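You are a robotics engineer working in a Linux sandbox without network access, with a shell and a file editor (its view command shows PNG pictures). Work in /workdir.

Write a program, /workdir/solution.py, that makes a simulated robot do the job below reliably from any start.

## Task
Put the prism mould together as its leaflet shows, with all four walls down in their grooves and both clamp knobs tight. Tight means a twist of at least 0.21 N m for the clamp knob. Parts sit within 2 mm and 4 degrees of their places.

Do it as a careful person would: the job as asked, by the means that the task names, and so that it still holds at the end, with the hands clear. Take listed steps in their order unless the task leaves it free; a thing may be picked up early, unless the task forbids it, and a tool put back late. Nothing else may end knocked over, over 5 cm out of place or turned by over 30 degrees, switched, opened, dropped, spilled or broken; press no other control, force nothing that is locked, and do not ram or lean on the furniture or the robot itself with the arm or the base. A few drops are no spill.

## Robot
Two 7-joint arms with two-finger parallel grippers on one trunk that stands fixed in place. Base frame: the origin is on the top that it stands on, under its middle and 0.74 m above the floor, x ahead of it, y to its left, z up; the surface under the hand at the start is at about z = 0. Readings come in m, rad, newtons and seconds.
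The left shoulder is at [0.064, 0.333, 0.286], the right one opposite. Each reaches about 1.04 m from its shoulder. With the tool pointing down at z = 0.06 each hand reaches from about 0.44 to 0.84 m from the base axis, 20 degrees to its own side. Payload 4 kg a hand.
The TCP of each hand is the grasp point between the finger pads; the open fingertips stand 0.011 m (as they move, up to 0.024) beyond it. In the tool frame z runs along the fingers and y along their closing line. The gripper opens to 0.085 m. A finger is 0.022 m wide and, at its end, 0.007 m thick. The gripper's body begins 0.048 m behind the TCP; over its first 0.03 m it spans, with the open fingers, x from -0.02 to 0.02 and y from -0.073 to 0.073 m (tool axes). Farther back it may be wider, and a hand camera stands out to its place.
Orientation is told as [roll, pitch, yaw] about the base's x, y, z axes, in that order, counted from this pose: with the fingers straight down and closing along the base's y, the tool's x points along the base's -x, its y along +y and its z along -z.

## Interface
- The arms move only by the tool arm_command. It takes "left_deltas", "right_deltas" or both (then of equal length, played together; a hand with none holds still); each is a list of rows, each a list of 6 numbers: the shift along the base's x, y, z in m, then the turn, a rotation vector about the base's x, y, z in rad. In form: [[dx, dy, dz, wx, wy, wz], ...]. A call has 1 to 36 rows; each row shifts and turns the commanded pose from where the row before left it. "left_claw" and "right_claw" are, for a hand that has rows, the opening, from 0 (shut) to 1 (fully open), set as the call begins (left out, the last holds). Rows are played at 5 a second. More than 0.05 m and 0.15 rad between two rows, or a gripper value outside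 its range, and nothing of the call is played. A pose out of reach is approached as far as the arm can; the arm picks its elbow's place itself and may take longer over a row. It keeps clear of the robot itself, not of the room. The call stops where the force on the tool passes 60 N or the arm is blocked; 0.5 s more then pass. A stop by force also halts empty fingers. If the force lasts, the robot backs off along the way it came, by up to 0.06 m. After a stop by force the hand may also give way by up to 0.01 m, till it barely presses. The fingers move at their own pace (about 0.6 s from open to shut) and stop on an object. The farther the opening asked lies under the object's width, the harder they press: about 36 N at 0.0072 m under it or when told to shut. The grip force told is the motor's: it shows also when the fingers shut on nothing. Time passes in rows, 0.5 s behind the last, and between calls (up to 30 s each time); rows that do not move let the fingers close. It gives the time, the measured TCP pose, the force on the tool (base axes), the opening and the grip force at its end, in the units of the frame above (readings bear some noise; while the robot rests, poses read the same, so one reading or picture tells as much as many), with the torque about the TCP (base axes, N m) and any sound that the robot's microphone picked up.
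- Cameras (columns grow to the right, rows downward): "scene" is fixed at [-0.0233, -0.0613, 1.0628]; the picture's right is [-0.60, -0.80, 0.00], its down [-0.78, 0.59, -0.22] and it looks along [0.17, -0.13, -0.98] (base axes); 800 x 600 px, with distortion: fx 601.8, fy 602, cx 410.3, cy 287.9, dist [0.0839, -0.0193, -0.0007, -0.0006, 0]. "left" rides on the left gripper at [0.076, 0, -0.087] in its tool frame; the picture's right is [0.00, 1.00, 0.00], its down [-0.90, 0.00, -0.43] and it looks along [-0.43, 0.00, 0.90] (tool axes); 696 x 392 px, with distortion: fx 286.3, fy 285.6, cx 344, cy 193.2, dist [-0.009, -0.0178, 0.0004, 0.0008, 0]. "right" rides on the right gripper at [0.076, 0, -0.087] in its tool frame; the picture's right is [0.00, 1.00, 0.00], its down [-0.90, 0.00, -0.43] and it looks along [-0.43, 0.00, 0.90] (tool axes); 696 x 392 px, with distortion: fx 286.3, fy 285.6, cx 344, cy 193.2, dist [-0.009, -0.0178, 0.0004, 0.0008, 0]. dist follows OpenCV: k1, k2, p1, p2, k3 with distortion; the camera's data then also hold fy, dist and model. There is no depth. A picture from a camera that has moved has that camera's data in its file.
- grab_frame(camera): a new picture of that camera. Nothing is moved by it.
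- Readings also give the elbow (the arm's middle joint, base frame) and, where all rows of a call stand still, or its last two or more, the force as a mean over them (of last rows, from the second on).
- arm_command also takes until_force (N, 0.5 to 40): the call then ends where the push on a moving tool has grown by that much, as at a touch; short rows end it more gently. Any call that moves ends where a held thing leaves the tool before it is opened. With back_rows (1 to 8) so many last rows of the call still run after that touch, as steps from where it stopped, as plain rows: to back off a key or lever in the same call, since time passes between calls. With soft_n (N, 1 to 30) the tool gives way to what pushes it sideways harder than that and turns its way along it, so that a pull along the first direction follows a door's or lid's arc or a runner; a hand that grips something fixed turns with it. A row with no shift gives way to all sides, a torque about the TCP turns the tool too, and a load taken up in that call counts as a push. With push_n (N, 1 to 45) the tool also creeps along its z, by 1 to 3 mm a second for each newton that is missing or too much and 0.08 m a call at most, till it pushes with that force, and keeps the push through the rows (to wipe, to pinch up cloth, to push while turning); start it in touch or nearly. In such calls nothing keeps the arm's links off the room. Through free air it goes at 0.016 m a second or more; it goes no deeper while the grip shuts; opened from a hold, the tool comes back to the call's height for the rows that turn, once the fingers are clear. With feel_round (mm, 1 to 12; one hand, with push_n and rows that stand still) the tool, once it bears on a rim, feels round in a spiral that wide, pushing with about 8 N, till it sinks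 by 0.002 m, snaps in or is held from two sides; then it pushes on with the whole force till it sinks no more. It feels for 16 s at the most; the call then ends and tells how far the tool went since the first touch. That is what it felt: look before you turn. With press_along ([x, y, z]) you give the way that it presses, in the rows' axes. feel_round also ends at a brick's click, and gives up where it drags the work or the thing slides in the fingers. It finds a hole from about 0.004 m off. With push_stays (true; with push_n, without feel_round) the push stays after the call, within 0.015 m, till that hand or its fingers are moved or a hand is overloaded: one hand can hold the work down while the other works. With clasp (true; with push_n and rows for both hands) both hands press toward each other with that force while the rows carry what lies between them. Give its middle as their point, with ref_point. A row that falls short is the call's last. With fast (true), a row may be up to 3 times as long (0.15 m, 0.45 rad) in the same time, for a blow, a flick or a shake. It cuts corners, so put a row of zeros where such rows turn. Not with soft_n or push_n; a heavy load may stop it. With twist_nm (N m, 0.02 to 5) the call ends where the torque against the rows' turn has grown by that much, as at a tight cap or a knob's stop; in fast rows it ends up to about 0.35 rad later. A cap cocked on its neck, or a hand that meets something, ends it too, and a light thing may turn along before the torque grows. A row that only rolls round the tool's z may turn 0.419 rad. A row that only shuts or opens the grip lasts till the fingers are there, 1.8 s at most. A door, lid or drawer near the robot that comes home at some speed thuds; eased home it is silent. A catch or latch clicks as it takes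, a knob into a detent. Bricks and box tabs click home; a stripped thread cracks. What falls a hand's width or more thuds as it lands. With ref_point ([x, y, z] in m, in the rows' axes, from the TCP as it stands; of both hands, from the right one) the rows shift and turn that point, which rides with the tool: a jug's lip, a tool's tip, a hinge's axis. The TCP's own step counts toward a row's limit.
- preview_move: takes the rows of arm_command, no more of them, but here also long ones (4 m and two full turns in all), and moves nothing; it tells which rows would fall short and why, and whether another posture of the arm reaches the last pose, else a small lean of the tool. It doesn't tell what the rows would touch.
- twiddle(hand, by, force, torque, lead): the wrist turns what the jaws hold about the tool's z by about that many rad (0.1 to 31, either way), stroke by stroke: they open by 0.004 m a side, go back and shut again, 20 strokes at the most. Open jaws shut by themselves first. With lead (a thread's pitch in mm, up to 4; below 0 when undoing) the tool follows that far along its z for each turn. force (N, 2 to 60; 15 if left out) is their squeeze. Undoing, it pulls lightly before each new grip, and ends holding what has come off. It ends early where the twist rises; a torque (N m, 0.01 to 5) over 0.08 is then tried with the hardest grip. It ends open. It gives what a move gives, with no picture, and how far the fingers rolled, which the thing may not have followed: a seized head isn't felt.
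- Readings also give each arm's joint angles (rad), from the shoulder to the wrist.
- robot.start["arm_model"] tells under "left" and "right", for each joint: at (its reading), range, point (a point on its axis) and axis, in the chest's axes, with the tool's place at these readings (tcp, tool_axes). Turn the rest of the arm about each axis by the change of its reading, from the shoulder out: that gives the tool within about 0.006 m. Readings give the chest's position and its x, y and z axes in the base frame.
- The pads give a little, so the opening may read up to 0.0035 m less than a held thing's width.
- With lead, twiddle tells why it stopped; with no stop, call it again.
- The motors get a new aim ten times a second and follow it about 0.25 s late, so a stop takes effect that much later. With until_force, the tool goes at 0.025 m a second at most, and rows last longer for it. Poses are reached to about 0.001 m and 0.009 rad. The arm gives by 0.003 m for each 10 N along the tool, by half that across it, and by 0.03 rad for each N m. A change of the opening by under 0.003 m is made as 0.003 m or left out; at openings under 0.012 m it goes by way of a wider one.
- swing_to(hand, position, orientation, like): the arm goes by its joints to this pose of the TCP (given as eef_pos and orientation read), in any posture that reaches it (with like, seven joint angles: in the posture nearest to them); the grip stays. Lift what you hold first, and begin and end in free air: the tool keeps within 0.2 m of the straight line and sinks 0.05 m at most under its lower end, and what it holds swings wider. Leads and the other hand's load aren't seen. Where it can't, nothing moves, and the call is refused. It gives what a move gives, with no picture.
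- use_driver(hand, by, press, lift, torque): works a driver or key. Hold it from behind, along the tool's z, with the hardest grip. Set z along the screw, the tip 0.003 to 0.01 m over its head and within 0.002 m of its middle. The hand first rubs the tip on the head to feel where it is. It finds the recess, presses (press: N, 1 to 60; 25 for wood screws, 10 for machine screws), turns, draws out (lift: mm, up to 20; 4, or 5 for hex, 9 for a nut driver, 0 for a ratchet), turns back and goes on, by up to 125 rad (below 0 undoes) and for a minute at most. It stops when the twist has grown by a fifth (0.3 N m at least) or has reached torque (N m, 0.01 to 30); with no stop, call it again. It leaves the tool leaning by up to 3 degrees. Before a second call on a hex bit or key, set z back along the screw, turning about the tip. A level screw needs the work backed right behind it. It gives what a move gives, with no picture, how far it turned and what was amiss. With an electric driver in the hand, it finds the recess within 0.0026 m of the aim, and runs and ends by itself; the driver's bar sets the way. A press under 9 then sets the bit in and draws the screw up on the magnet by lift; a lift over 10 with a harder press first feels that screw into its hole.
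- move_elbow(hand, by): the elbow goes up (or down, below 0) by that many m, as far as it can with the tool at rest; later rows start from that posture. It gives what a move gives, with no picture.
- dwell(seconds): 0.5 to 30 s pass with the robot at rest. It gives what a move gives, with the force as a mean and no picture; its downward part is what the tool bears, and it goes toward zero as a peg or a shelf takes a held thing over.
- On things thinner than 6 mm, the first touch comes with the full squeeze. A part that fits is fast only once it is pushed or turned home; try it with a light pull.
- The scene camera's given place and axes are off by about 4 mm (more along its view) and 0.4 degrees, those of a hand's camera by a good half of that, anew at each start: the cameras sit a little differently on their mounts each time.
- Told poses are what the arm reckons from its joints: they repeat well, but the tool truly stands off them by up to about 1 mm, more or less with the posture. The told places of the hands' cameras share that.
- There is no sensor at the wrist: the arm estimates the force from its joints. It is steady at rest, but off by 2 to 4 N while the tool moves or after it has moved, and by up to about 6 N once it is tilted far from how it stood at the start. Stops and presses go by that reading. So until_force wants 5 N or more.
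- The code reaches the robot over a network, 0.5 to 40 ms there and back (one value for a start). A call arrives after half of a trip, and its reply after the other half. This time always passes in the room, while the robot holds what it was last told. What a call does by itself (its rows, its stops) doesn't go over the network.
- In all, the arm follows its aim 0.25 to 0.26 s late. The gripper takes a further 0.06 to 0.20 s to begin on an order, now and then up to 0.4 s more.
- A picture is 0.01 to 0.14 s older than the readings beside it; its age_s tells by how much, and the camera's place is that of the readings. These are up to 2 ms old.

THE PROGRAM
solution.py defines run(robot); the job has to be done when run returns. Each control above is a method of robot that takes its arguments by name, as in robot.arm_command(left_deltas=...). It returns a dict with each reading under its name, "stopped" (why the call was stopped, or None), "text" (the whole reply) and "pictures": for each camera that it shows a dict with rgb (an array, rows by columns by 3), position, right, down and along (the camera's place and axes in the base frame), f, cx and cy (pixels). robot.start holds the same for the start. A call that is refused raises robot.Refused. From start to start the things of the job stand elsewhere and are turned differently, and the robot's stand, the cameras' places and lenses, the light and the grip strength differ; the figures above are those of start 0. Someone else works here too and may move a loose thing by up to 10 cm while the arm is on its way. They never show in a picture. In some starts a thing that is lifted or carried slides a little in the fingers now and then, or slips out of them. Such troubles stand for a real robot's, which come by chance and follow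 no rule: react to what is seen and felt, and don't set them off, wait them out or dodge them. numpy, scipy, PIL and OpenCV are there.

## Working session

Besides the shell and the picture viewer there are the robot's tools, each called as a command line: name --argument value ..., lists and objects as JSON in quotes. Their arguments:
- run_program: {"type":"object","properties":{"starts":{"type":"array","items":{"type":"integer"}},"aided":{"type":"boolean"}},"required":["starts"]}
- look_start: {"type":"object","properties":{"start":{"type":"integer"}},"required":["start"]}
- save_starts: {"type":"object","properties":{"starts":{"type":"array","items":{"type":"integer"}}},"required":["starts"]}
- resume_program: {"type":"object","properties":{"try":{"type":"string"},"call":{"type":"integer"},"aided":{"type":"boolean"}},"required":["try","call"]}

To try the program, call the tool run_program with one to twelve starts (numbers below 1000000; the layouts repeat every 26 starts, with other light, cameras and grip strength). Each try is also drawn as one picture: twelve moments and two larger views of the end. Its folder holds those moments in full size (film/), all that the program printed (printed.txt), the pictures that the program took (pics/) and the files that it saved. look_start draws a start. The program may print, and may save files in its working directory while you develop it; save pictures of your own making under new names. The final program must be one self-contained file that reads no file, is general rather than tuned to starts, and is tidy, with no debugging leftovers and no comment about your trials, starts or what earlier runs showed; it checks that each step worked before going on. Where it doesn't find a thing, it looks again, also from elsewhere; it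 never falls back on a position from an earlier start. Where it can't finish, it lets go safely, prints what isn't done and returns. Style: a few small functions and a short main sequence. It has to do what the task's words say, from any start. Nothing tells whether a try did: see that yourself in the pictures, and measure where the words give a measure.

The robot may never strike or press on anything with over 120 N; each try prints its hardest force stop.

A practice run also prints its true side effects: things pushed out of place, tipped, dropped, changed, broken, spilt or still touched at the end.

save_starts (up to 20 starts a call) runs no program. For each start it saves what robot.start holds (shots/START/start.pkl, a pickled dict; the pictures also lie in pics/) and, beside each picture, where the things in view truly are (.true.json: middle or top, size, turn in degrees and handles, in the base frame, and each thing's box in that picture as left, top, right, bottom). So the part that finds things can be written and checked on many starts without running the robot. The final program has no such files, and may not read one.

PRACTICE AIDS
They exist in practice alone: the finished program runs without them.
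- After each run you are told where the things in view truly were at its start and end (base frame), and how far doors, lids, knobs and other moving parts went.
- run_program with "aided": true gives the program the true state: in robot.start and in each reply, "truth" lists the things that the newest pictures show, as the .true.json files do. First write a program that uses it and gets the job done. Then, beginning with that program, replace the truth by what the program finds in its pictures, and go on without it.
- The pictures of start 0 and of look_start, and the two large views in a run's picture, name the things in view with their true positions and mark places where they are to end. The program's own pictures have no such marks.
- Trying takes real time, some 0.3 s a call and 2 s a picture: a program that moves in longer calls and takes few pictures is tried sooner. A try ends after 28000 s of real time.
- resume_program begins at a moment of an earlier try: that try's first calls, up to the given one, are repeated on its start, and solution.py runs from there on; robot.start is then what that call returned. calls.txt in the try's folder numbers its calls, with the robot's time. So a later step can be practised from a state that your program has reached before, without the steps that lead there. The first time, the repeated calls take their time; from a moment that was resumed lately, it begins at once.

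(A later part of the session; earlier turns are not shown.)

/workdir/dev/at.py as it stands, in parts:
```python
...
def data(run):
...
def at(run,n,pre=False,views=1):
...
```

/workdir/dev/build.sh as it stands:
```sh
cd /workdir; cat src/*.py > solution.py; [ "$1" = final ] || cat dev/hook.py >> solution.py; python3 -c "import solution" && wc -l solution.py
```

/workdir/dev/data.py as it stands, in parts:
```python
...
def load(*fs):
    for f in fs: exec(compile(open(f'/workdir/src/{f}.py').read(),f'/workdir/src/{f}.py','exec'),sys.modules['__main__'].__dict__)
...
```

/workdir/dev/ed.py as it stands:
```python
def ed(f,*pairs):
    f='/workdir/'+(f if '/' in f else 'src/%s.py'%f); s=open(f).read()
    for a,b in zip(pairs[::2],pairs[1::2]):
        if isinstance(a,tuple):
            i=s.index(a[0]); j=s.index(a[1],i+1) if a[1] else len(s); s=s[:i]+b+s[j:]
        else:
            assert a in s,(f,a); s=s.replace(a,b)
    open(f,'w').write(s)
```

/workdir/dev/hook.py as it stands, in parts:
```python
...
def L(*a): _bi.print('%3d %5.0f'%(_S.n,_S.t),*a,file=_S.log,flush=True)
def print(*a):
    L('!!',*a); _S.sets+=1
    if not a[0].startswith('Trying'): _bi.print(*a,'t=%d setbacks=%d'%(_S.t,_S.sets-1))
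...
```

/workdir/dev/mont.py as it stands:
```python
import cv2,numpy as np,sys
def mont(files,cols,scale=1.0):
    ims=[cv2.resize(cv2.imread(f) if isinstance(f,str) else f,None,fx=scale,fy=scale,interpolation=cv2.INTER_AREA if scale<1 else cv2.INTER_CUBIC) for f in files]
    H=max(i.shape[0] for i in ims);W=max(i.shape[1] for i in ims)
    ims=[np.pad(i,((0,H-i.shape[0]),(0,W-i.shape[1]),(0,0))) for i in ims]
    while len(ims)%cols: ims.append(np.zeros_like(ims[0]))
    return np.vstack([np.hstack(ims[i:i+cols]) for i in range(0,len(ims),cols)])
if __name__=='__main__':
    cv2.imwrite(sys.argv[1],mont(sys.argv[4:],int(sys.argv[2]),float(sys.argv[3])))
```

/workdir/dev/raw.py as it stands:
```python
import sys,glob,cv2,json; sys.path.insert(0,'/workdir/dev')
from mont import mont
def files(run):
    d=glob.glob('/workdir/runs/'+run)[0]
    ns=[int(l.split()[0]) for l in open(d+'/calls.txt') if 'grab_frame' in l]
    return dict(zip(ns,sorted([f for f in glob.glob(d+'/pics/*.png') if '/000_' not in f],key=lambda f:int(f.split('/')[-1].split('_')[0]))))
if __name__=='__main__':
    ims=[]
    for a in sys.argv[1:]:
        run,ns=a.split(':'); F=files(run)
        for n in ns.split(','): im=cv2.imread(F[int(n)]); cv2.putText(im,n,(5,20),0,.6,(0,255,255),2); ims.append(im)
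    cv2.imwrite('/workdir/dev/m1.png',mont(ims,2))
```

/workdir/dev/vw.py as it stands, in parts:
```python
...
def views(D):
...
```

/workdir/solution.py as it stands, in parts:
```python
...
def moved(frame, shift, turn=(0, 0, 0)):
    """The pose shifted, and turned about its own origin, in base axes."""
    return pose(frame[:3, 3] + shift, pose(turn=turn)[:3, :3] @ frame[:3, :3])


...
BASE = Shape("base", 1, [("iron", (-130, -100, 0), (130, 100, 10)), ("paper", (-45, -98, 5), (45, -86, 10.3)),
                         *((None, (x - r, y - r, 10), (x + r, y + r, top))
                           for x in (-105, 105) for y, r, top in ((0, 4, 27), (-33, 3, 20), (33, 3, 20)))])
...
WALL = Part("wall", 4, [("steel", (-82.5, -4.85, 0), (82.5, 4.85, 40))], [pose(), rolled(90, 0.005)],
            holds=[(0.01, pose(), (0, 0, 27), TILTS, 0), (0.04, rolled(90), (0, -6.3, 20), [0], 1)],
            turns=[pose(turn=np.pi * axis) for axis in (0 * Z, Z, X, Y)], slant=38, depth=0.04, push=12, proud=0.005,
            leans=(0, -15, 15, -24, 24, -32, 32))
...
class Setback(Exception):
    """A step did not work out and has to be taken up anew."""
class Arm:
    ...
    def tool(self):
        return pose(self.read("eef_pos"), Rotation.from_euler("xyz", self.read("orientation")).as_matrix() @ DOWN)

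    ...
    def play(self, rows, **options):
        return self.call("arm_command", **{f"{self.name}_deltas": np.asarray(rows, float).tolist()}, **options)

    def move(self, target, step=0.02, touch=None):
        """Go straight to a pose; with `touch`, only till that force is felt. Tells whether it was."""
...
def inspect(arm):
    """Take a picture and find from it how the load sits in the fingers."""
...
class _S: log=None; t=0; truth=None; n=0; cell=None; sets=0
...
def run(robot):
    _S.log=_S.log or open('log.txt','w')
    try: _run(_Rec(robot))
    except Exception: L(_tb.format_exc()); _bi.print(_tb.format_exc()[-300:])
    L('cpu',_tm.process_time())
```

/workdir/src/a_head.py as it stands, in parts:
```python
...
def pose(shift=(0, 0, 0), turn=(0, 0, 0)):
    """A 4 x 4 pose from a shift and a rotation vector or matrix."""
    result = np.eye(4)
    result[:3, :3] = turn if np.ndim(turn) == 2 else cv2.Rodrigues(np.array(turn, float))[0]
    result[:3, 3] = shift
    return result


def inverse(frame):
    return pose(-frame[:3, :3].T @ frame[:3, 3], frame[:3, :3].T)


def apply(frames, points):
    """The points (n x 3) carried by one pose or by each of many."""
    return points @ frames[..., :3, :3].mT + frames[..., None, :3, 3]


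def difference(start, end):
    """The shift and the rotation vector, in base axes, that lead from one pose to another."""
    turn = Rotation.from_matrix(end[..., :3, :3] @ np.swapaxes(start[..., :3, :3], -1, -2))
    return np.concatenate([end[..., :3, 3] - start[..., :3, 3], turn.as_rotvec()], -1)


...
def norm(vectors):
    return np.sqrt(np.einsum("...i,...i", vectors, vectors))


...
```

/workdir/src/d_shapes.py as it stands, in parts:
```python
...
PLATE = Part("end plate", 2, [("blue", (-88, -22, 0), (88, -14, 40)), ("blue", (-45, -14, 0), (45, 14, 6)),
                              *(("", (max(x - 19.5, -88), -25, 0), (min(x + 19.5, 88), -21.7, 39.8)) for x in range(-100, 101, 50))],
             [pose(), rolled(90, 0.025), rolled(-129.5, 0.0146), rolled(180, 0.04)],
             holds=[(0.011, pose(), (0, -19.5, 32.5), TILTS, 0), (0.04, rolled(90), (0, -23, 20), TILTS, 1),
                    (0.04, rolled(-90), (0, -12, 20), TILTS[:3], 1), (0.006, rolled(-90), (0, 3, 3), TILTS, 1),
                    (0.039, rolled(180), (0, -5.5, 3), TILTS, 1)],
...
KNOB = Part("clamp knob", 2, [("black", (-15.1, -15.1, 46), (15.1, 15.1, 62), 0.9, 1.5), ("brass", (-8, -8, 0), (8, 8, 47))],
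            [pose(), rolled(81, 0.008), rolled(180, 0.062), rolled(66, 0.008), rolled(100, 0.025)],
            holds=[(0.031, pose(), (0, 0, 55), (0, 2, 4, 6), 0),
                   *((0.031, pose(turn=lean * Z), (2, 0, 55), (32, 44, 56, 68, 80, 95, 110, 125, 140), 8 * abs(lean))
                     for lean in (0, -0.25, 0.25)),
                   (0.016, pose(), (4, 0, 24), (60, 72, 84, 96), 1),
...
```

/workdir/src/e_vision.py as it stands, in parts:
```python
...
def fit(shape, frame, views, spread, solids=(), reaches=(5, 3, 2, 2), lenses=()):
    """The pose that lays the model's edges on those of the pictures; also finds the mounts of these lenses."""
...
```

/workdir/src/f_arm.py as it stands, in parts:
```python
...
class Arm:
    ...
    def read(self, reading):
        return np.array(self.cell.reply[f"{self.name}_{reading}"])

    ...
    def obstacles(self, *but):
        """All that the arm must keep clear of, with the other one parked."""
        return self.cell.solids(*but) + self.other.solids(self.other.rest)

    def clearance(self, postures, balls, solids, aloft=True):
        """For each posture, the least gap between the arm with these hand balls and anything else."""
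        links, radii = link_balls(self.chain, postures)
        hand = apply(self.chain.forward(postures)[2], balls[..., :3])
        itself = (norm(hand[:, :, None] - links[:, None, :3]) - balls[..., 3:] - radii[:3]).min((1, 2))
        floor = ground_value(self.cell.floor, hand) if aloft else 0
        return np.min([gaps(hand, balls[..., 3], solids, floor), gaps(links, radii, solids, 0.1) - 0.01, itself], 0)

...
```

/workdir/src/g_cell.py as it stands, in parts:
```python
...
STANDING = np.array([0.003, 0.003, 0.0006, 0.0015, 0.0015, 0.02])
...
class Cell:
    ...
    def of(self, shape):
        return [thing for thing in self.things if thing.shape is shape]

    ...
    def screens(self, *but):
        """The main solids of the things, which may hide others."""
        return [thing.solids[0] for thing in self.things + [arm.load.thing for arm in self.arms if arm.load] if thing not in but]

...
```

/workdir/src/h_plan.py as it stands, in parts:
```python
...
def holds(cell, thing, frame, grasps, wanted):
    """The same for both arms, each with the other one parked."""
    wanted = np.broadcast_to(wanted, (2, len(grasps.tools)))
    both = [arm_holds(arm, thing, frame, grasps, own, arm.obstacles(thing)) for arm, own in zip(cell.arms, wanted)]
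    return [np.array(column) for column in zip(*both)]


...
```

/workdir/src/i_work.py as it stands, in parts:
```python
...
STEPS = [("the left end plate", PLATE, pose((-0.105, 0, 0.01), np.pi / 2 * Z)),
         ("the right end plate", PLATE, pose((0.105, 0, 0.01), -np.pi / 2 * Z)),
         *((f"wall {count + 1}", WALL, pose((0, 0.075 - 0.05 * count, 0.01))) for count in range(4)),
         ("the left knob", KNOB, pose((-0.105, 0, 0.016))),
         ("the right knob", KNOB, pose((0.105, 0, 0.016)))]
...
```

```bash
cd /workdir/dev && export OMP_NUM_THREADS=1 && cat > t29.py <<'E'
"near-plate offsets at wall insertions"
from at import *
import os
for d in sorted(glob.glob('/workdir/runs/'+sys.argv[1])):
    run=os.path.basename(d); L=open(d+'/log.txt').read().split('\n'); out=[]; prev=False
    for i,l in enumerate(L):
        if ' base 0.' in l and 'found' not in l and 'wall at' in L[i-1]:
            miss='inserted' not in L[i+2]+L[i+1]
            if prev and miss: continue
            prev=miss
            n=int(l.split()[0]); c=at(run,n); v=c.views[-1]; a=c.arm; W=a.load.thing.pose
            ps=sorted([t for t in c.of(PLATE) if t.fitted],key=lambda t:norm(t.middle-v.pose[:3,3])); p=ps[0]
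            T=fit(PLATE,p.pose,[v],STANDING,c.screens(p),(8,4,2,2))
            g=apply(inverse(p.pose),W[None,:3,3])[0]*[1,0,0]+[0,-.022,.04]
            e=apply(inverse(p.pose)@T,g[None])[0]-g
            out.append('%s%d%s(%.1f %.1f %.1f|%.0f)'%(a.name[0],n,'MISS' if miss else '',*e*1000,difference(p.pose,T)[5]*1000))
    print(run[9:],' '.join(out))
E
python3 t29.py '022_*' > o0.txt & python3 t29.py '020_*'; wait; cat o0.txt
```

```text
2 r141(0.1 0.0 0.5|4) r168(0.1 -0.1 0.3|3) r195(0.3 -0.4 0.5|5)
20 r141(0.1 0.6 0.2|0) r167(-0.2 0.6 0.2|1) r193MISS(-0.4 0.7 0.2|2) r203(-0.5 0.5 0.0|2) r229(-0.1 0.6 0.1|1)
23 
55 l130(0.3 0.6 0.4|-2) l157(0.2 0.2 0.2|0) l184(0.1 0.0 0.6|2) r213(0.3 0.5 0.2|-1)
58 r141(0.8 1.4 0.2|6) r173(-0.1 0.5 -0.1|4) r200(-0.0 0.5 0.2|4) l245(-0.7 -0.3 -0.8|4)
9 r162(0.1 0.5 0.1|3) r202(-0.2 0.1 -0.3|2) r250(-0.3 0.3 0.0|2) l287(0.1 -0.1 -0.0|0)
104 l151(0.4 0.2 0.1|1) l179(0.3 0.3 0.0|-0) l207(0.2 0.5 0.2|-1) l236(0.3 0.4 -0.2|1)
105 l159(-0.8 0.8 0.2|5) l187(-0.4 0.7 0.2|6) l217(-0.3 0.5 0.2|5) r252MISS(0.4 -0.1 0.4|-2) r274(0.5 -0.2 0.5|-3) r308(0.7 0.7 0.4|-2)
107 
108 r147(-0.5 0.3 0.5|-3) r175(-0.1 0.4 0.7|-3) l205MISS(-0.2 0.9 0.0|2) l306(-0.3 0.4 -0.2|1) l369(0.2 0.5 -0.5|5)
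110 l152(0.3 0.7 0.9|4) l180(0.4 0.5 0.9|4) l208(0.2 1.1 0.6|1) l238(0.1 0.9 0.8|1)
111 r197(0.5 0.7 0.2|1) r225(-0.0 0.5 0.2|2) r253(0.1 0.3 -0.1|0) l283(-0.4 0.2 0.4|4)
116 r150(0.3 0.4 0.7|4) r183(0.6 0.0 0.8|4) l213(0.0 -0.5 0.1|3) l243(0.1 -0.2 0.1|2)
117 r154(0.7 -0.4 -0.0|3) l188(0.3 0.6 0.5|0) l216(0.1 0.8 0.5|1) l255(0.0 0.1 0.4|1) r341(-0.2 -0.2 -0.3|-2)
120 l189(0.2 0.1 0.5|-1) l217(0.2 0.0 0.6|-0) l262MISS(0.2 0.2 0.4|1) l273(0.3 0.2 0.3|-1) l301(0.4 0.3 0.6|-2)
122 r150MISS(-0.3 0.5 0.6|3) r163(-0.5 0.8 0.3|2) l193(-0.2 0.6 -0.2|3) l242MISS(0.4 -0.0 -0.2|-8) l256(-0.1 0.9 0.1|-2) l332(0.1 0.8 -0.3|-3)
126 
128 r186(-0.2 0.2 0.5|4) l217MISS(-0.3 0.4 -0.5|4) l256(-0.3 0.1 -0.9|3) l289MISS(0.9 -0.2 -2.9|23) l424(-0.5 -0.5 -0.7|5) r457MISS(0.0 0.0 -0.0|0)
```

```bash
cd /workdir/dev && export OMP_NUM_THREADS=1 && python3 - <<'E'
from ed import ed
ed('f_arm',('    def move(self','    def feel_round'),'''    def move(self, target, step=0.02, touch=None):
        """Go straight to a pose; with `touch`, only till that force is felt or the tool is held up. Tells whether it was."""
        start, change = self.aim, difference(self.aim, target)
        count = int(np.clip(np.ceil(max(norm(change[:3]) / step, norm(change[3:]) / 0.1)), 1, 36))
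        stopped = self.play([change / count] * count, **({"until_force": touch} if touch else {}))
        share = change[:3] @ (self.tool - start)[:3, 3] / (change[:3] @ change[:3] + 1e-9)
        if "as much as was asked" in stopped:
            self.aim = moved(start, share * change[:3], np.clip(share, 0, 1) * change[3:])
            return True
        self.aim = self.tool if stopped else target
        if stopped or "out of reach" in self.cell.reply["text"] and norm(difference(target, self.tool) * np.repeat([1, 0.1], 3)) > 0.003:
            raise Setback(f"the {self.name} arm was stopped: {stopped or 'it fell short'}")
        held_up = touch and (1 - share) * norm(change[:3]) > 0.004
        if held_up:
            self.move(moved(target, (share - 1) * change[:3]))
        return bool(held_up)

    def lower(self, height, force):
        """Go down toward a height till the load bears with this force, and tell how far above it the tool then stands."""
        self.move(moved(self.aim, (height - 0.012 - self.aim[2, 3]) * Z), 0.002, force)
        return self.tool[2, 3] - height

    def wiggle(self, axes, depth):
        """Sink slowly while swaying along two level axes, so that a load which bears on a rim slips in."""
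        ticks = np.arange(37)
        sway = np.sin(2 * np.pi * ticks[:, None] / [9, 5.3]) * [0.0027, 0.0016] * np.interp(ticks, [0, 4, 12, 33, 36], [0, 0, 1, 1, 0])[:, None]
        shifts = np.diff(np.c_[sway, -depth * ticks / 36] @ axes.T, axis=0)
        stopped = self.play(np.c_[shifts, 0 * shifts])
        self.aim = self.tool if stopped else moved(self.aim, -depth * Z)

''')
E
cat > e9.py <<'E'

_insert=insert
def insert(arm,seat):
    cell, load, part = arm.cell, arm.load, arm.load.thing.shape
    if part is not WALL: return _insert(arm,seat)
    inspect(arm); g0=load.grasp
    for wig,dx,dy,yaw in [(1,0,0,0),(1,1.5,0,0),(1,-1.5,0,0),(1,0,1.2,0),(1,0,-1.2,0),(1,1.5,1.2,0),(1,-1.5,1.2,0),(1,0,0,12),(1,1,0,-12),(1,2.5,0,0),(1,-2.5,0,0),(1,2,-1,0),(1,0,1.8,0),(1,0,-1.8,0),(1,0,0,0),(0,0,0,0),(0,0,.9,0),(0,0,-.9,0),(0,0,1.5,0),(0,0,-1.5,0),(0,1,0,0),(0,-1,0,0),(0,1.7,0,0),(0,-1.7,0,0)]:
        home=seat@pose((dx/1000,dy/1000,0),yaw/1000*Z)@g0
        arm.move(moved(home,.042*Z))
        if wig: arm.wiggle(seat[:3,:3],.008)
        F=arm.read('contact_force'),arm.read('wrist_torque')
        h=arm.lower(home[2,3],12)
        L('EXP',wig,dx,dy,yaw,'h %.1f'%(h*1000),*F)
        arm.move(moved(home,.07*Z))
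        if h>.005:
            arm.move(moved(seat@pose(-.013*Y)@g0,.07*Z)); L('EXP  level %.1f'%(1000*arm.lower(home[2,3]+.04,14))); arm.move(moved(arm.aim,.01*Z))
        load.grasp=g0; inspect(arm); L('EXP   ',difference(inverse(g0),inverse(load.grasp))*1000,[(t['centre'],t['yaw']) for t in _S.truth if 'base' in t['name']])
    raise KeyError
E
sh build.sh; cat e9.py >> ../solution.py; ./lg 022_start128 262 335 zzz | grep -v '!!' | cut -c1-150
```

```text
1561 solution.py
262 464 confirm 0.75 wall at [281.8 -274.7 28.6] yaw -89.9 tilt 0.9 | err [0.8 -4.7 -1.4] yaw -90.0 tilt 0
262 464 take left wall [33.92 -148.75 20. ] grasp 40 tilt 0 [1.16 0.92 -0.79 1.7 0.81 0.88 -0.7 ]
268 478 confirm 0.79 wall at [35.3 -148.8 20. ] yaw 88.4 tilt 0.0 | err [0.3 1.2 0. ] yaw -91.0 tilt 0
273 485 confirm 0.86 wall at [35.4 -148.2 20. ] yaw 88.4 tilt 0.0 | err [0.4 1.8 0. ] yaw -91.0 tilt 0
277 492 width 0.01 30.0
280 495 inspect [2.33 -0.46 6.17 -0.77 52.25 -0.76] 0.01 wall at [-34.5 -149.1 96. ] yaw 88.4 tilt 3.1 | err [0.5 -0.1 -6. ] yaw -92.0 tilt 0
285 504 inspect [2.11 0.25 -2.18 0.83 12.91 -0.96] 0.01 wall at [230.5 -276.1 154.9] yaw 90.0 tilt 0.8 | err [-0.5 -1.1 -4.1] yaw -90.0 tilt 3
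289 509 inspect [3.33 -0.07 0.78 0.49 25.91 2.31] 0.01 wall at [230.8 -276.8 76.4] yaw 89.8 tilt 1.5 | err [-0.2 -4.8 -4.6] yaw -90.0 tilt 4
289 509 base 0.56 base at [256.8 -271.1 5.1] yaw -90.3 tilt 0.0 | err [1.8 -1.1 -8.9] yaw -90.0 tilt 0
291 514 touch [-0.21 0.52 25.28 15.93 2.49 3.74] [-1.3 -0.2 -2.5]
295 522 inspect [-0.5 -0.01 0.03 -0.02 -0.52 1.66] 0.01 wall at [231.5 -270.3 168.9] yaw 89.9 tilt 0.1 | err [-0.5 -3.3 -5.1] yaw -90.0 tilt 12
298 524 inspect [-0.78 0. 1.75 0. -10.65 0.11] 0.01 wall at [231.8 -270.9 150.8] yaw 89.8 tilt 0.7 | err [-0.2 -2.9 -7.2] yaw -90.0 tilt 12
302 530 inspect [-1.37 0.03 1.38 0.02 -11.04 0.12] 0.01 wall at [231.6 -269.8 76.1] yaw 89.8 tilt 0.7 | err [-0.4 -0.8 -7.9] yaw -90.0 tilt 11
302 530 base 0.57 base at [256.8 -271.1 5.1] yaw -90.3 tilt 0.0 | err [1.8 -1.1 -8.9] yaw -90.0 tilt 0
304 535 touch [-0.27 1.71 25.74 6.14 1.69 -1.37] [0.1 1.9 -2.4]
308 542 inspect [-0.49 -0.07 0.02 -0.01 -0.05 1.67] 0.01 wall at [232. -270.2 168.8] yaw 89.6 tilt 0.0 | err [-0. -1.2 -3.2] yaw -90.0 tilt 10
311 544 inspect [-0.69 -0.02 1.96 -0.02 -9.56 -0.08] 0.01 wall at [231.8 -270.7 150.6] yaw 89.6 tilt 0.6 | err [-0.2 -0.7 -5.4] yaw -90.0 tilt 10
315 550 inspect [-0. -0.01 0.01 -0.01 -0.01 0.3 ] 0.01 wall at [231.1 -271. 78.2] yaw 89.6 tilt 0.2 | err [0.1 0. -5.8] yaw -90.0 tilt 9
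315 550 base 0.56 base at [256.8 -271.1 5.1] yaw -90.2 tilt 0.0 | err [1.8 -1.1 -8.9] yaw -90.0 tilt 0
317 555 touch [-0.3 0.7 22.91 10.76 2.86 -3.51] [-2.1 -0.2 -3.2]
321 563 inspect [0.13 0.15 0.01 0.11 -0.36 2.44] 0.01 wall at [231.3 -269.6 166.5] yaw 89.5 tilt 0.2 | err [-0.7 -0.6 -0.5] yaw -90.0 tilt 13
324 565 inspect [-0.1 -0.25 1.35 -0.23 8.4 -0.73] 0.01 wall at [232.3 -270.7 152. ] yaw 90.0 tilt 0.4 | err [0.3 -0.7 -2. ] yaw -90.0 tilt 13
328 570 inspect [6.86 -0.12 8.04 -0.21 35.92 0.98] 0.01 wall at [231.9 -276.6 69.5] yaw 90.0 tilt 2.1 | err [-0.1 -5.6 -10.5] yaw -90.0 tilt 13
328 570 base 0.54 base at [256.8 -271.1 5.1] yaw -90.2 tilt 0.0 | err [1.8 -1.1 -8.9] yaw -90.0 tilt 0
330 576 touch [0.22 1.12 17.6 2.78 2.39 -1.27] [-1.8 2.6 -1.9]
334 584 inspect [-1.44 0.02 0.48 0.03 -10.79 0.33] 0.01 wall at [231.7 -271.2 159.9] yaw 89.8 tilt 0.8 | err [0.7 -4.2 -11.1] yaw -90.0 tilt 15
```

run_program --starts '[104,116]' --aided true

```text
start 104: the program ran to its end; ended at 761 s after 380 calls; force stops 0; side effects: pm wall1 is still touched; picture: runs/023_start104/film.png
truly, at the start (base frame, m): grooved end plate middle [0.249, -0.346, 0.02], turned 94.0 degrees; grooved end plate middle [0.141, -0.672, 0.02], turned -80.0 degrees; mould wall middle [0.228, -0.011, 0.02], turned 1.0 degrees; mould wall middle [0.37, 0.069, 0.02], turned 112.0 degrees; mould wall middle [0.236, 0.12, 0.02], turned -86.0 degrees; mould wall middle [0.148, 0.122, 0.02], turned 92.0 degrees; clamp knob middle [0.32, -0.427, 0.012], turned -8.0 degrees; prism mould base middle [0.255, -0.17, 0.014], turned -90.0 degrees; prism mould leaflet middle [0.568, -0.251, 0.133], turned -99.0 degrees; knob peg block middle [0.18, -0.459, 0.013], turned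 -85.0 degrees; mortar prism middle [0.6, 0.246, 0.02], turned -85.0 degrees
truly, at the end (base frame, m): grooved end plate middle [0.255, -0.27, 0.03], turned -91.0 degrees; grooved end plate middle [0.255, -0.071, 0.03], turned 91.0 degrees; mould wall middle [0.228, -0.011, 0.02], turned 1.0 degrees; mould wall middle [0.341, -0.169, 0.069], turned 90.0 degrees; mould wall middle [0.236, 0.12, 0.02], turned -86.0 degrees; mould wall middle [0.148, 0.122, 0.02], turned 92.0 degrees; clamp knob middle [0.32, -0.427, 0.012], turned -8.0 degrees; clamp knob middle [0.101, -0.416, 0.012], turned 117.0 degrees; prism mould base middle [0.255, -0.17, 0.014], turned -90.0 degrees; prism mould leaflet middle [0.568, -0.251, 0.133], turned -99.0 degrees; knob peg block middle [0.18, -0.459, 0.013], turned -85.0 degrees
  arm = bring(cell, part, seat)
  File "solution.py", line 1453, in bring
    put(arm, seat)
    ~~~^^^^^^^^^^^
  File "solution.py", line 1339, in put
    let_go(arm, insert(arm, aimed), True)
                ~~~~~~^^^^^^^^^^^^
  File "solution.py", line 1579, in insert
    raise KeyError
KeyError

start 116: the program ran to its end; ended at 621 s after 317 calls; force stops 0; side effects: pm wall2 is still touched; picture: runs/023_start116/film.png
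truly, at the start (base frame, m): grooved end plate middle [0.371, -0.213, 0.02], turned 2.0 degrees; grooved end plate middle [0.21, -0.475, 0.02], turned -76.0 degrees; mould wall middle [0.021, 0.222, 0.02], turned 10.0 degrees; mould wall middle [0.154, 0.417, 0.02], turned -177.0 degrees; mould wall middle [0.395, 0.074, 0.02], turned 83.0 degrees; mould wall middle [0.349, 0.316, 0.02], turned 56.0 degrees; clamp knob middle [0.104, -0.154, 0.012], turned 105.0 degrees; clamp knob middle [0.211, -0.25, 0.012], turned -161.0 degrees; prism mould leaflet middle [0.526, -0.013, 0.133], turned -90.0 degrees; prism mould base middle [0.255, 0.03, 0.014], turned -90.0 degrees; knob peg block middle [0.255, -0.36, 0.013], turned -90.0 degrees; mortar prism middle [0.6, 0.446, 0.02], turned -85.0 degrees
truly, at the end (base frame, m): grooved end plate middle [0.255, 0.13, 0.03], turned 91.0 degrees; grooved end plate middle [0.256, -0.069, 0.03], turned -91.0 degrees; mould wall middle [0.021, 0.222, 0.02], turned 10.0 degrees; mould wall middle [0.154, 0.417, 0.02], turned -177.0 degrees; mould wall middle [0.321, 0.029, 0.067], turned 90.0 degrees; mould wall middle [0.349, 0.316, 0.02], turned 56.0 degrees; clamp knob middle [0.104, -0.154, 0.012], turned 105.0 degrees; clamp knob middle [0.211, -0.25, 0.012], turned -161.0 degrees; prism mould base middle [0.255, 0.03, 0.014], turned -90.0 degrees; prism mould leaflet middle [0.526, -0.013, 0.133], turned -90.0 degrees; knob peg block middle [0.255, -0.36, 0.013], turned -90.0 degrees
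  arm = bring(cell, part, seat)
  File "solution.py", line 1453, in bring
    put(arm, seat)
    ~~~^^^^^^^^^^^
  File "solution.py", line 1339, in put
    let_go(arm, insert(arm, aimed), True)
                ~~~~~~^^^^^^^^^^^^
  File "solution.py", line 1579, in insert
    raise KeyError
KeyError
```

```bash
cd /workdir/dev && for s in 104 116; do grep EXP ../runs/023_start$s/log.txt | sed 's/.*EXP//;s/  */ /g' | awk '/ h /{printf "\n%s %s %s %s h=%s",$1,$2,$3,$4,$6;next} /level/{printf " lv %s",$2;next} {gsub(/[][]/," ");printf "  d=%.1f z=%.1f p=%.0f",$1,$3,$5}'; echo; done
```

```text
1 0 0 0 h=0.2  d=-0.0 z=-0.0 p=1
1 1.5 0 0 h=0.2  d=-0.1 z=-0.0 p=1
1 -1.5 0 0 h=0.4  d=0.0 z=-0.0 p=1
1 0 1.2 0 h=0.3  d=0.0 z=-0.0 p=1
1 0 -1.2 0 h=0.2  d=0.1 z=-0.0 p=0
1 1.5 1.2 0 h=32.4 lv -8.8  d=-2.1 z=0.3 p=-97
1 -1.5 1.2 0 h=0.2  d=0.0 z=-0.0 p=-1
1 0 0 12 h=-0.1  d=-0.3 z=-0.0 p=1
1 1 0 -12 h=32.1 lv -9.2  d=-1.6 z=-0.0 p=-77
1 2.5 0 0 h=19.2 lv -11.9  d=-2.6 z=4.4 p=-181
1 -2.5 0 0 h=21.2 lv -11.7  d=-3.4 z=0.3 p=-187
1 2 -1 0 h=18.9 lv -12.0  d=-2.7 z=4.5 p=-181
1 0 1.8 0 h=21.9 lv -12.0  d=-3.0 z=2.0 p=-181
1 0 -1.8 0 h=18.8 lv -12.2  d=-2.7 z=1.8 p=-174
1 0 0 0 h=21.0 lv -11.8  d=-2.7 z=3.2 p=-182
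0 0 0 0 h=20.6 lv -11.7  d=-3.1 z=1.6 p=-184
0 0 0.9 0 h=21.6 lv -12.5  d=-3.1 z=4.3 p=-126
0 0 -0.9 0 h=18.9 lv -12.2  d=-3.0 z=1.3 p=-184
0 0 1.5 0 h=21.4 lv -12.5  d=-3.4 z=1.6 p=-186
0 0 -1.5 0 h=18.7 lv -11.9  d=-3.0 z=1.9 p=-184
0 1 0 0 h=19.9 lv -11.6  d=-3.1 z=0.5 p=-184
0 -1 0 0 h=18.5 lv -12.3  d=-3.0 z=2.9 p=-184
0 1.7 0 0 h=19.1 lv -12.5  d=-3.0 z=2.9 p=-184
0 -1.7 0 0 h=18.6 lv -12.0  d=-3.0 z=2.7 p=-182

1 0 0 0 h=0.2  d=-0.0 z=-0.1 p=1
1 1.5 0 0 h=0.2  d=0.0 z=-0.1 p=0
1 -1.5 0 0 h=0.3  d=0.0 z=-0.1 p=-0
1 0 1.2 0 h=0.4  d=-0.2 z=-0.1 p=0
1 0 -1.2 0 h=0.3  d=-0.2 z=-0.1 p=1
1 1.5 1.2 0 h=0.3  d=-0.2 z=-0.1 p=-0
1 -1.5 1.2 0 h=0.4  d=-0.1 z=-0.0 p=1
1 0 0 12 h=0.4  d=-0.1 z=-0.1 p=1
1 1 0 -12 h=0.6  d=-0.1 z=-0.1 p=0
1 2.5 0 0 h=0.5  d=0.0 z=-0.1 p=-1
1 -2.5 0 0 h=0.5  d=-0.1 z=-0.0 p=1
1 2 -1 0 h=0.7  d=-0.1 z=-0.0 p=1
1 0 1.8 0 h=25.8 lv -11.7  d=-1.6 z=8.0 p=4
1 0 -1.8 0 h=0.9  d=-0.2 z=-0.1 p=-1
1 0 0 0 h=0.9  d=-0.4 z=0.0 p=0
0 0 0 0 h=40.1 lv 0.5  d=-0.6 z=-0.0 p=1
0 0 0.9 0 h=24.6 lv -11.8  d=-3.5 z=0.0 p=-169
0 0 -0.9 0 h=23.9 lv -11.9  d=-3.4 z=0.4 p=-170
0 0 1.5 0 h=24.4 lv -11.4  d=1.4 z=6.2 p=-115
0 0 -1.5 0 h=19.9 lv -11.9  d=0.9 z=2.9 p=-137
0 1 0 0 h=22.4 lv -12.1  d=0.5 z=2.4 p=-140
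0 -1 0 0 h=23.7 lv -12.2  d=-3.5 z=1.3 p=-170
0 1.7 0 0 h=21.3 lv -11.6  d=1.2 z=6.7 p=-137
0 -1.7 0 0 h=24.7 lv -12.3  d=0.8 z=1.1 p=-137
```

```bash
cd /workdir/dev && for s in 104 116; do grep 'EXP 1' ../runs/023_start$s/log.txt | sed 's/.*EXP 1//;s/  */ /g' | sed -n '1,2p;5,10p;13,14p'; done; OMP_NUM_THREADS=1 python3 - <<'E'
from at import *
calls=data('023_start104')[0]
for k in range(145,200):
    n,a,r=calls[k]
    if n=='arm_command':
        h='left' if 'left_deltas' in a else 'right'; d=np.array(a[h+'_deltas'])
        if len(d)==36 or len(d)<4 and d.sum(0)[2]<0: print(k,len(d),np.array(r[h+'_eef_pos'])*1000,np.array(r[h+'_orientation'])*1000,r[h+'_contact_force'],r[h+'_wrist_torque'])
E
```

```text
 0 0 0 h 0.2 [ 0.3 0.9 -4.6] [-0.24 0.12 -0.22]
 1.5 0 0 h 0.2 [ 0.9 -0.3 -4.3] [-0.07 0.14 -0.2 ]
 0 -1.2 0 h 0.2 [ 0.5 -1.9 -2.8] [-0.45 -0.1 -0.23]
 1.5 1.2 0 h 32.4 [1.6 0.7 2.9] [ 0.19 -0.01 -0.16]
 -1.5 1.2 0 h 0.2 [ 0.2 6.2 -2.2] [-0.32 0.14 -0.15]
 0 0 12 h -0.1 [ 2.6 1.9 -5.1] [-0.15 0.09 -0.24]
 1 0 -12 h 32.1 [-0.2 -0.2 1.6] [-0.16 0.25 -0.12]
 2.5 0 0 h 19.2 [ 0.2 1. -3.7] [-0.12 0.15 -0.04]
 0 1.8 0 h 21.9 [-0.7 1.6 -3.3] [-0.23 -0.04 -0.11]
 0 -1.8 0 h 18.8 [ 1.4 1.2 -4.7] [-0.28 0.29 0.11]
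 0 0 0 h 0.2 [-3.1 0.6 -5.2] [-0.11 -0.31 0.18]
 1.5 0 0 h 0.2 [-1.2 0.2 -6.4] [-0.06 -0.07 -0.01]
 0 -1.2 0 h 0.3 [-1.5 -0.3 -4.9] [ 0.21 -0.18 0.12]
 1.5 1.2 0 h 0.3 [-3.5 0.8 -5.1] [ 0.02 -0.09 -0.11]
 -1.5 1.2 0 h 0.4 [-4.4 0.9 -5.7] [-0.11 -0.35 0.3 ]
 0 0 12 h 0.4 [-1.8 3. -5.6] [ 0.12 -0.23 0.03]
 1 0 -12 h 0.6 [-2.2 0.2 -6.7] [-0.29 -0.15 0.03]
 2.5 0 0 h 0.5 [-3.3 3.5 -5.4] [-0.08 -0.07 -0.09]
 0 1.8 0 h 25.8 [-0.9 -0.8 -4.8] [-0.26 -0.19 0. ]
 0 -1.8 0 h 0.9 [-1.2 0.6 -6.2] [-0.03 0.05 0.02]
148 1 [ 273.  -345.8  132.5] [ 0.  0. 66.] [0.8, 0.4, 1.6] [-0.01, 0.04, -0.09]
150 1 [ 246.6 -359.8   45. ] [ 1.  0. 66.] [1.7, 1.6, 0.9] [-0.21, 0.31, -0.02]
163 1 [ 258.5 -256.   154.8] [    2.    -4. -3138.] [1.1, 1.3, -5.2] [-0.15, 0.08, -0.18]
167 1 [ 258.8 -255.6   76.5] [    0.    -4. -3138.] [0.5, 1.0, -5.0] [-0.11, -0.02, -0.16]
178 1 [372.3  63.3 126.4] [  -2. -204. 1958.] [0.6, 0.5, 0.5] [-0.1, -0.1, -0.09]
182 1 [372.5  63.2  40. ] [   0. -211. 1958.] [-1.0, 1.6, 2.1] [-0.38, -0.11, -0.12]
195 1 [ 331.3 -176.6   91.9] [   2. -214. 1571.] [0.6, -0.3, -3.7] [-0.02, 0.06, -0.09]
196 36 [ 331.2 -177.5   84.1] [   2. -213. 1571.] [0.3, 0.9, -4.6] [-0.24, 0.12, -0.22]
```

```bash
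cd /workdir/dev && export OMP_NUM_THREADS=1 && python3 - <<'E'
from ed import ed
ed('f_arm',('        ticks = np.arange(37)','    def feel_round'),'''        shares = np.linspace(0, 1, 73)[:, None]
        sway = np.clip(np.sin(2 * np.pi * shares * [3.5, 9]) * [1.5, 1], [-0.8, -1], [0.8, 1])
        sway *= np.interp(shares, [0, 0.1, 0.8, 1], [0, 0.0018, 0.003, 0.002])
        for shifts in np.split(np.diff(np.c_[sway, -depth * shares ** 0.7] @ axes.T, axis=0), 2):
            if self.play(np.c_[shifts, 0 * shifts]):
                self.aim = self.tool
                raise Setback(f"the {self.name} arm was stopped")
        self.aim = moved(self.aim, -depth * Z)

''')
ed('dev/e9.py',('    for wig,dx','\n        home='),'''    for wig,dx,dy,yaw in [(1,0,0,0),(1,1.5,1.2,0),(1,-1.5,1.2,0),(1,1.5,-1.2,0),(1,0,0,12),(1,1,0,-12),(1,2.5,0,0),(1,-2.5,0,0),(1,2,-1,0),(1,0,1.8,0),(1,0,-1.8,0),(1,0,0,0),(1,1,1,10),(1,-1,-1,10),(1,3,0,0),(1,-3,0,0),(1,0,2.4,0),(1,0,-2.4,0)]:''',
"arm.move(moved(seat@pose(-.013*Y)@g0,.07*Z)); L('EXP  level %.1f'%(1000*arm.lower(home[2,3]+.04,14))); arm.move(moved(arm.aim,.01*Z))",
"arm.move(moved(moved(seat,(cell.of(BASE)[0].pose-seat)[:3,3]*[1,1,0],.5*Z)@g0,.07*Z)); arm.move(moved(arm.aim,-.04*Z)); L('EXP  level %.1f'%(1000*arm.lower(home[2,3],14))); arm.move(moved(arm.aim,.05*Z))",
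'raise KeyError','raise SystemExit')
E
sh build.sh; cat e9.py >> ../solution.py; sed -i 's/except Exception: L(_tb/except SystemExit: pass\n    except Exception: L(_tb/' ../solution.py;  ./lg 022_start116 305 345 zzz | cut -c1-170; ./lg 022_start122 455 505 zzz | cut -c1-170
```

```text
1564 solution.py
305 597 twiddle 16.406 None [255.3 135.2 89. ] [0.016, -0.01, 0.878]
307 658 twiddle 12.566 None [254.8 135. 86.2] [0.004, -0.012, 0.874]
309 712 twiddle 9.006 the twist at the wrist rose to the torque asked for [254.7 135.1 84. ] [-0.012, -0.007, 2.115]
311 724 twiddle 0.017 the twist at the wrist rose to the torque asked for [254.9 135.1 84. ] [-0.005, -0.007, 2.079]
312 724 take left clamp knob [103.11 -153.95 12.85] grasp 9 tilt 49 [1.63 1.36 -0.61 0.88 0.98 1.88 -2.81]
322 749 confirm 0.68 clamp knob at [103.5 -153.5 12.8] yaw -54.4 tilt 81.0 | err [-0.5 0.5 0.8] yaw 105.0 tilt 81
327 757 confirm 0.68 clamp knob at [103.5 -153.5 12.8] yaw -56.1 tilt 81.0 | err [-0.5 0.5 0.8] yaw 105.0 tilt 81
327 757 !! Trying again: the clamp knob lies otherwise than was thought.
330 767 take left clamp knob [103.47 -153.48 12.85] grasp 47 tilt 37 [1.52 1.2 -0.65 1.18 0.97 1.61 -2.98]
335 773 confirm 0.72 clamp knob at [103.6 -153.2 12.8] yaw -55.1 tilt 81.0 | err [-0.4 0.8 0.8] yaw 105.0 tilt 81
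335 773 !! Trying again: the clamp knob lies otherwise than was thought.
335 773 take left clamp knob [103.57 -153.25 12.85] grasp 9 tilt 49 [1.63 1.36 -0.61 0.88 0.98 1.88 -2.78]
340 779 confirm 0.75 clamp knob at [103.6 -153.4 12.8] yaw -54.6 tilt 81.0 | err [-0.4 0.6 0.8] yaw 105.0 tilt 81
345 786 confirm 0.73 clamp knob at [103.6 -153.5 12.8] yaw -54.6 tilt 81.0 | err [-0.4 0.5 0.8] yaw 105.0 tilt 81
345 786 !! Trying again: the clamp knob lies otherwise than was thought.
455 1025 width 0.0296 33.1
458 1027 inspect [-0.27 -0.13 -0.06 0.15 0.25 -0.08] 0.0296 clamp knob at [115. -861.2 118.4] yaw -8.3 tilt 0.1 | err [-0. -0.2 0.4] yaw 14.0 tilt 0
462 1035 inspect [-0.08 0.09 0. 0.07 0.14 -0.06] 0.0296 clamp knob at [240.1 -402.2 140.6] yaw -0.1 tilt 0.1 | err [0.1 -0.2 0.6] yaw 23.0 tilt 0
467 1042 inspect [-0.02 -0.2 0. 0.27 0.12 -0.17] 0.0296 clamp knob at [254.7 -375.4 65.7] yaw -0.1 tilt 0.1 | err [0.7 -0.4 0.7] yaw 23.0 tilt 0
467 1042 base 0.38 base at [255.3 -270.6 5.1] yaw -90.2 tilt 0.0 | err [0.3 -0.6 -8.9] yaw -90.0 tilt 0
469 1044 touch [0.07 0.49 16.48 2.51 0.49 3.39] [0.7 1.5 0.7]
469 1044 inserted [0.07 0.49 8.48 2.51 0.49 3.39] [0.7 1.5 0.7]
469 1044 let go [254.99 -375.58 16. ] [0.07 0.49 8.48 2.51 0.49 3.39]
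472 1114 twiddle 16.232 None [256. -376.5 88.2] [-0.04, 0.059, -0.534]
474 1146 twiddle 0.175 the arm has no room for the strokes [256.2 -376. 88.5] [-0.051, 0.047, -0.799]
476 1179 twiddle 0.035 the arm has no room for the strokes [256.1 -375.9 88.7] [-0.047, 0.047, -0.796]
478 1181 twiddle 0.0 the wrist has no room to roll [256.1 -375.9 88.7] [-0.047, 0.047, -0.796]
480 1182 twiddle 0.0 the wrist has no room to roll [256.1 -375.9 88.7] [-0.047, 0.047, -0.796]
482 1184 twiddle 0.0 the wrist has no room to roll [256.1 -375.9 88.7] [-0.047, 0.047, -0.796]
484 1186 twiddle 0.0 the wrist has no room to roll [256.1 -375.9 88.7] [-0.045, 0.047, -0.796]
486 1187 twiddle 0.0 the wrist has no room to roll [256.1 -375.9 88.7] [-0.047, 0.047, -0.796]
487 1188 !! Trying again: the clamp knob did not screw down.
489 1190 twiddle 0.0 the wrist has no room to roll [256.1 -375.9 88.7] [-0.045, 0.047, -0.794]
491 1192 twiddle 0.0 the wrist has no room to roll [256.1 -375.9 88.7] [-0.045, 0.047, -0.794]
493 1193 twiddle 0.0 the wrist has no room to roll [256.1 -375.9 88.7] [-0.045, 0.047, -0.794]
495 1195 twiddle 0.0 the wrist has no room to roll [256.1 -375.9 88.7] [-0.045, 0.047, -0.794]
497 1196 twiddle 0.0 the wrist has no room to roll [256.1 -375.9 88.7] [-0.045, 0.047, -0.794]
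499 1198 twiddle 0.0 the wrist has no room to roll [256.1 -375.9 88.7] [-0.045, 0.047, -0.794]
501 1200 twiddle 0.0 the wrist has no room to roll [256.1 -375.9 88.7] [-0.045, 0.047, -0.794]
503 1201 twiddle 0.0 the wrist has no room to roll [256.1 -375.9 88.7] [-0.045, 0.047, -0.794]
504 1202 !! Trying again: the clamp knob did not screw down.
```

run_program --starts '[104,116]' --aided true

```text
start 104: the program ran to its end; ended at 828 s after 329 calls; force stops 0; side effects: pm wall1 is still touched; picture: runs/024_start104/film.png
truly, at the start (base frame, m): grooved end plate middle [0.249, -0.346, 0.02], turned 94.0 degrees; grooved end plate middle [0.141, -0.672, 0.02], turned -80.0 degrees; mould wall middle [0.228, -0.011, 0.02], turned 1.0 degrees; mould wall middle [0.37, 0.069, 0.02], turned 112.0 degrees; mould wall middle [0.236, 0.12, 0.02], turned -86.0 degrees; mould wall middle [0.148, 0.122, 0.02], turned 92.0 degrees; clamp knob middle [0.32, -0.427, 0.012], turned -8.0 degrees; prism mould base middle [0.255, -0.17, 0.014], turned -90.0 degrees; prism mould leaflet middle [0.568, -0.251, 0.133], turned -99.0 degrees; knob peg block middle [0.18, -0.459, 0.013], turned -85.0 degrees; mortar prism middle [0.6, 0.246, 0.02], turned -85.0 degrees
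truly, at the end (base frame, m): grooved end plate middle [0.255, -0.269, 0.03], turned -91.0 degrees; grooved end plate middle [0.255, -0.07, 0.03], turned 91.0 degrees; mould wall middle [0.228, -0.011, 0.02], turned 1.0 degrees; mould wall middle [0.329, -0.167, 0.099], turned 90.0 degrees; mould wall middle [0.236, 0.12, 0.02], turned -86.0 degrees; mould wall middle [0.148, 0.122, 0.02], turned 92.0 degrees; clamp knob middle [0.32, -0.427, 0.012], turned -8.0 degrees; clamp knob middle [0.101, -0.416, 0.012], turned 117.0 degrees; prism mould base middle [0.255, -0.17, 0.014], turned -90.0 degrees; prism mould leaflet middle [0.568, -0.251, 0.133], turned -99.0 degrees; knob peg block middle [0.18, -0.459, 0.013], turned -85.0 degrees

start 116: the program ran to its end; ended at 709 s after 289 calls; force stops 0; side effects: pm wall2 is still touched; picture: runs/024_start116/film.png
truly, at the start (base frame, m): grooved end plate middle [0.371, -0.213, 0.02], turned 2.0 degrees; grooved end plate middle [0.21, -0.475, 0.02], turned -76.0 degrees; mould wall middle [0.021, 0.222, 0.02], turned 10.0 degrees; mould wall middle [0.154, 0.417, 0.02], turned -177.0 degrees; mould wall middle [0.395, 0.074, 0.02], turned 83.0 degrees; mould wall middle [0.349, 0.316, 0.02], turned 56.0 degrees; clamp knob middle [0.104, -0.154, 0.012], turned 105.0 degrees; clamp knob middle [0.211, -0.25, 0.012], turned -161.0 degrees; prism mould leaflet middle [0.526, -0.013, 0.133], turned -90.0 degrees; prism mould base middle [0.255, 0.03, 0.014], turned -90.0 degrees; knob peg block middle [0.255, -0.36, 0.013], turned -90.0 degrees; mortar prism middle [0.6, 0.446, 0.02], turned -85.0 degrees
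truly, at the end (base frame, m): grooved end plate middle [0.255, 0.13, 0.03], turned 91.0 degrees; grooved end plate middle [0.255, -0.069, 0.03], turned -91.0 degrees; mould wall middle [0.021, 0.222, 0.02], turned 10.0 degrees; mould wall middle [0.154, 0.417, 0.02], turned -177.0 degrees; mould wall middle [0.255, 0.031, 0.08], turned 119.0 degrees; mould wall middle [0.349, 0.316, 0.02], turned 56.0 degrees; clamp knob middle [0.104, -0.154, 0.012], turned 105.0 degrees; clamp knob middle [0.211, -0.25, 0.012], turned -161.0 degrees; prism mould base middle [0.255, 0.03, 0.014], turned -90.0 degrees; prism mould leaflet middle [0.526, -0.013, 0.133], turned -90.0 degrees; knob peg block middle [0.255, -0.36, 0.013], turned -90.0 degrees
```

```bash
cd /workdir/dev && for s in 104 116; do grep EXP ../runs/024_start$s/log.txt | sed 's/.*EXP//;s/  */ /g' | awk '/ h /{printf " | %s %s %s h=%s",$2,$3,$4,$6;next} /level/{printf " lv %s",$2;next} {gsub(/[][(),]/," ");printf " d=%.1f p=%.0f b=%s,%s",$1,$5,$7,$8}'; echo; echo; done; OMP_NUM_THREADS=1 python3 - <<'E'
from at import *
calls=data('022_start122')[0]
for k in (470,472,474,476,478): r=calls[k][2]; print(k,r['right_joint angles'],r['right_elbow'],[l for l in r['text'].split('\n') if 'allow' in l or 'stroke' in l])
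c=at('022_start122',458)
S=c.of(BASE)[0].pose@STEPS[-1][2]; th=c.arms[1].load.thing
co,q=holds(c,th,S,KNOB.grasps,KNOB.grasps.uses=='fit')
for i in (0,1): j=co[i].argmin(); print(co[i,j],q[i,j],c.arms[i].clearance(q[i,j],KNOB.grasps.hands[j],c.arms[i].obstacles(th),False))
E
```

```text
 | 0 0 0 h=0.3 d=-0.8 p=1 b=0.255,-0.17 | 1.5 1.2 0 h=0.5 d=-0.8 p=1 b=0.255,-0.17 | -1.5 1.2 0 h=0.5 d=-0.7 p=0 b=0.255,-0.17 | 1.5 -1.2 0 h=0.5 d=-0.7 p=0 b=0.255,-0.17 | 0 0 12 h=0.6 d=-0.7 p=0 b=0.255,-0.17 | 1 0 -12 h=0.5 d=-0.4 p=-0 b=0.255,-0.17 | 2.5 0 0 h=0.5 d=-0.5 p=0 b=0.255,-0.17 | -2.5 0 0 h=20.0 lv 0.5 d=-0.6 p=-1 b=0.255,-0.17 | 2 -1 0 h=0.5 d=-0.7 p=0 b=0.255,-0.17 | 0 1.8 0 h=0.8 d=-0.6 p=-0 b=0.255,-0.17 | 0 -1.8 0 h=0.7 d=-0.5 p=0 b=0.255,-0.17 | 0 0 0 h=0.7 d=-0.6 p=1 b=0.255,-0.17 | 1 1 10 h=0.9 d=-0.6 p=1 b=0.255,-0.17 | -1 -1 10 h=0.9 d=-0.3 p=-1 b=0.255,-0.17 | 3 0 0 h=0.7 d=-0.5 p=0 b=0.255,-0.17 | -3 0 0 h=20.6 lv 0.9 d=-0.5 p=-0 b=0.255,-0.17 | 0 2.4 0 h=1.0 d=-0.5 p=1 b=0.255,-0.17 | 0 -2.4 0 h=1.0 d=-0.3 p=-0 b=0.255,-0.17

 | 0 0 0 h=0.6 d=-0.0 p=2 b=0.255,0.03 | 1.5 1.2 0 h=0.7 d=0.4 p=15 b=0.255,0.03 | -1.5 1.2 0 h=1.1 d=-0.1 p=1 b=0.255,0.03 | 1.5 -1.2 0 h=23.2 lv 1.1 d=-0.2 p=-1 b=0.255,0.03 | 0 0 12 h=1.0 d=-0.2 p=-0 b=0.255,0.03 | 1 0 -12 h=1.1 d=-0.2 p=-0 b=0.255,0.03 | 2.5 0 0 h=1.5 d=-0.2 p=1 b=0.255,0.03 | -2.5 0 0 h=1.2 d=-0.3 p=0 b=0.255,0.03 | 2 -1 0 h=1.5 d=-0.2 p=-0 b=0.255,0.03 | 0 1.8 0 h=1.5 d=-0.0 p=-0 b=0.255,0.03 | 0 -1.8 0 h=1.7 d=-0.1 p=1 b=0.255,0.03 | 0 0 0 h=1.7 d=-0.1 p=0 b=0.255,0.03 | 1 1 10 h=1.9 d=0.0 p=-1 b=0.255,0.03 | -1 -1 10 h=2.0 d=-0.1 p=0 b=0.255,0.03 | 3 0 0 h=1.8 d=-0.0 p=-0 b=0.255,0.03 | -3 0 0 h=22.9 lv 2.6 d=0.2 p=6 b=0.255,0.03 | 0 2.4 0 h=33.5 lv 2.6 d=0.2 p=8 b=0.255,0.03 | 0 -2.4 0 h=22.9 lv 2.3 d=0.2 p=5 b=0.255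,0.03

470 [-1.086, 0.552, -1.18, 2.48, 0.836, 0.702, -0.778] [0.1519, -0.5251, 0.647] ["right joints allow a turn about the tool's z of: [3.84, -4.887]"]
472 [0.4, 0.318, 0.761, 2.532, -0.421, 0.478, -2.946] [0.1881, -0.284, 0.6839] ['strokes: 6']
474 [0.518, 0.353, 0.929, 2.538, -0.534, 0.513, -3.067] [0.1948, -0.2621, 0.6791] ['strokes: 5', 'stopped: the arm has no room for the strokes']
476 [0.513, 0.351, 0.925, 2.538, -0.536, 0.513, -3.06] [0.1939, -0.2639, 0.679] ['strokes: 5', 'stopped: the arm has no room for the strokes']
478 [0.513, 0.351, 0.925, 2.538, -0.536, 0.513, -3.06] [0.1939, -0.2639, 0.679] ['strokes: 0']
2.8485150886073116 [ 1.29  1.24  0.    0.43 -0.02  1.4   0.29] [0.01]
4.478071477504761 [-0.2   0.3  -0.    2.49  0.05  0.45  0.15] [0.01]
```

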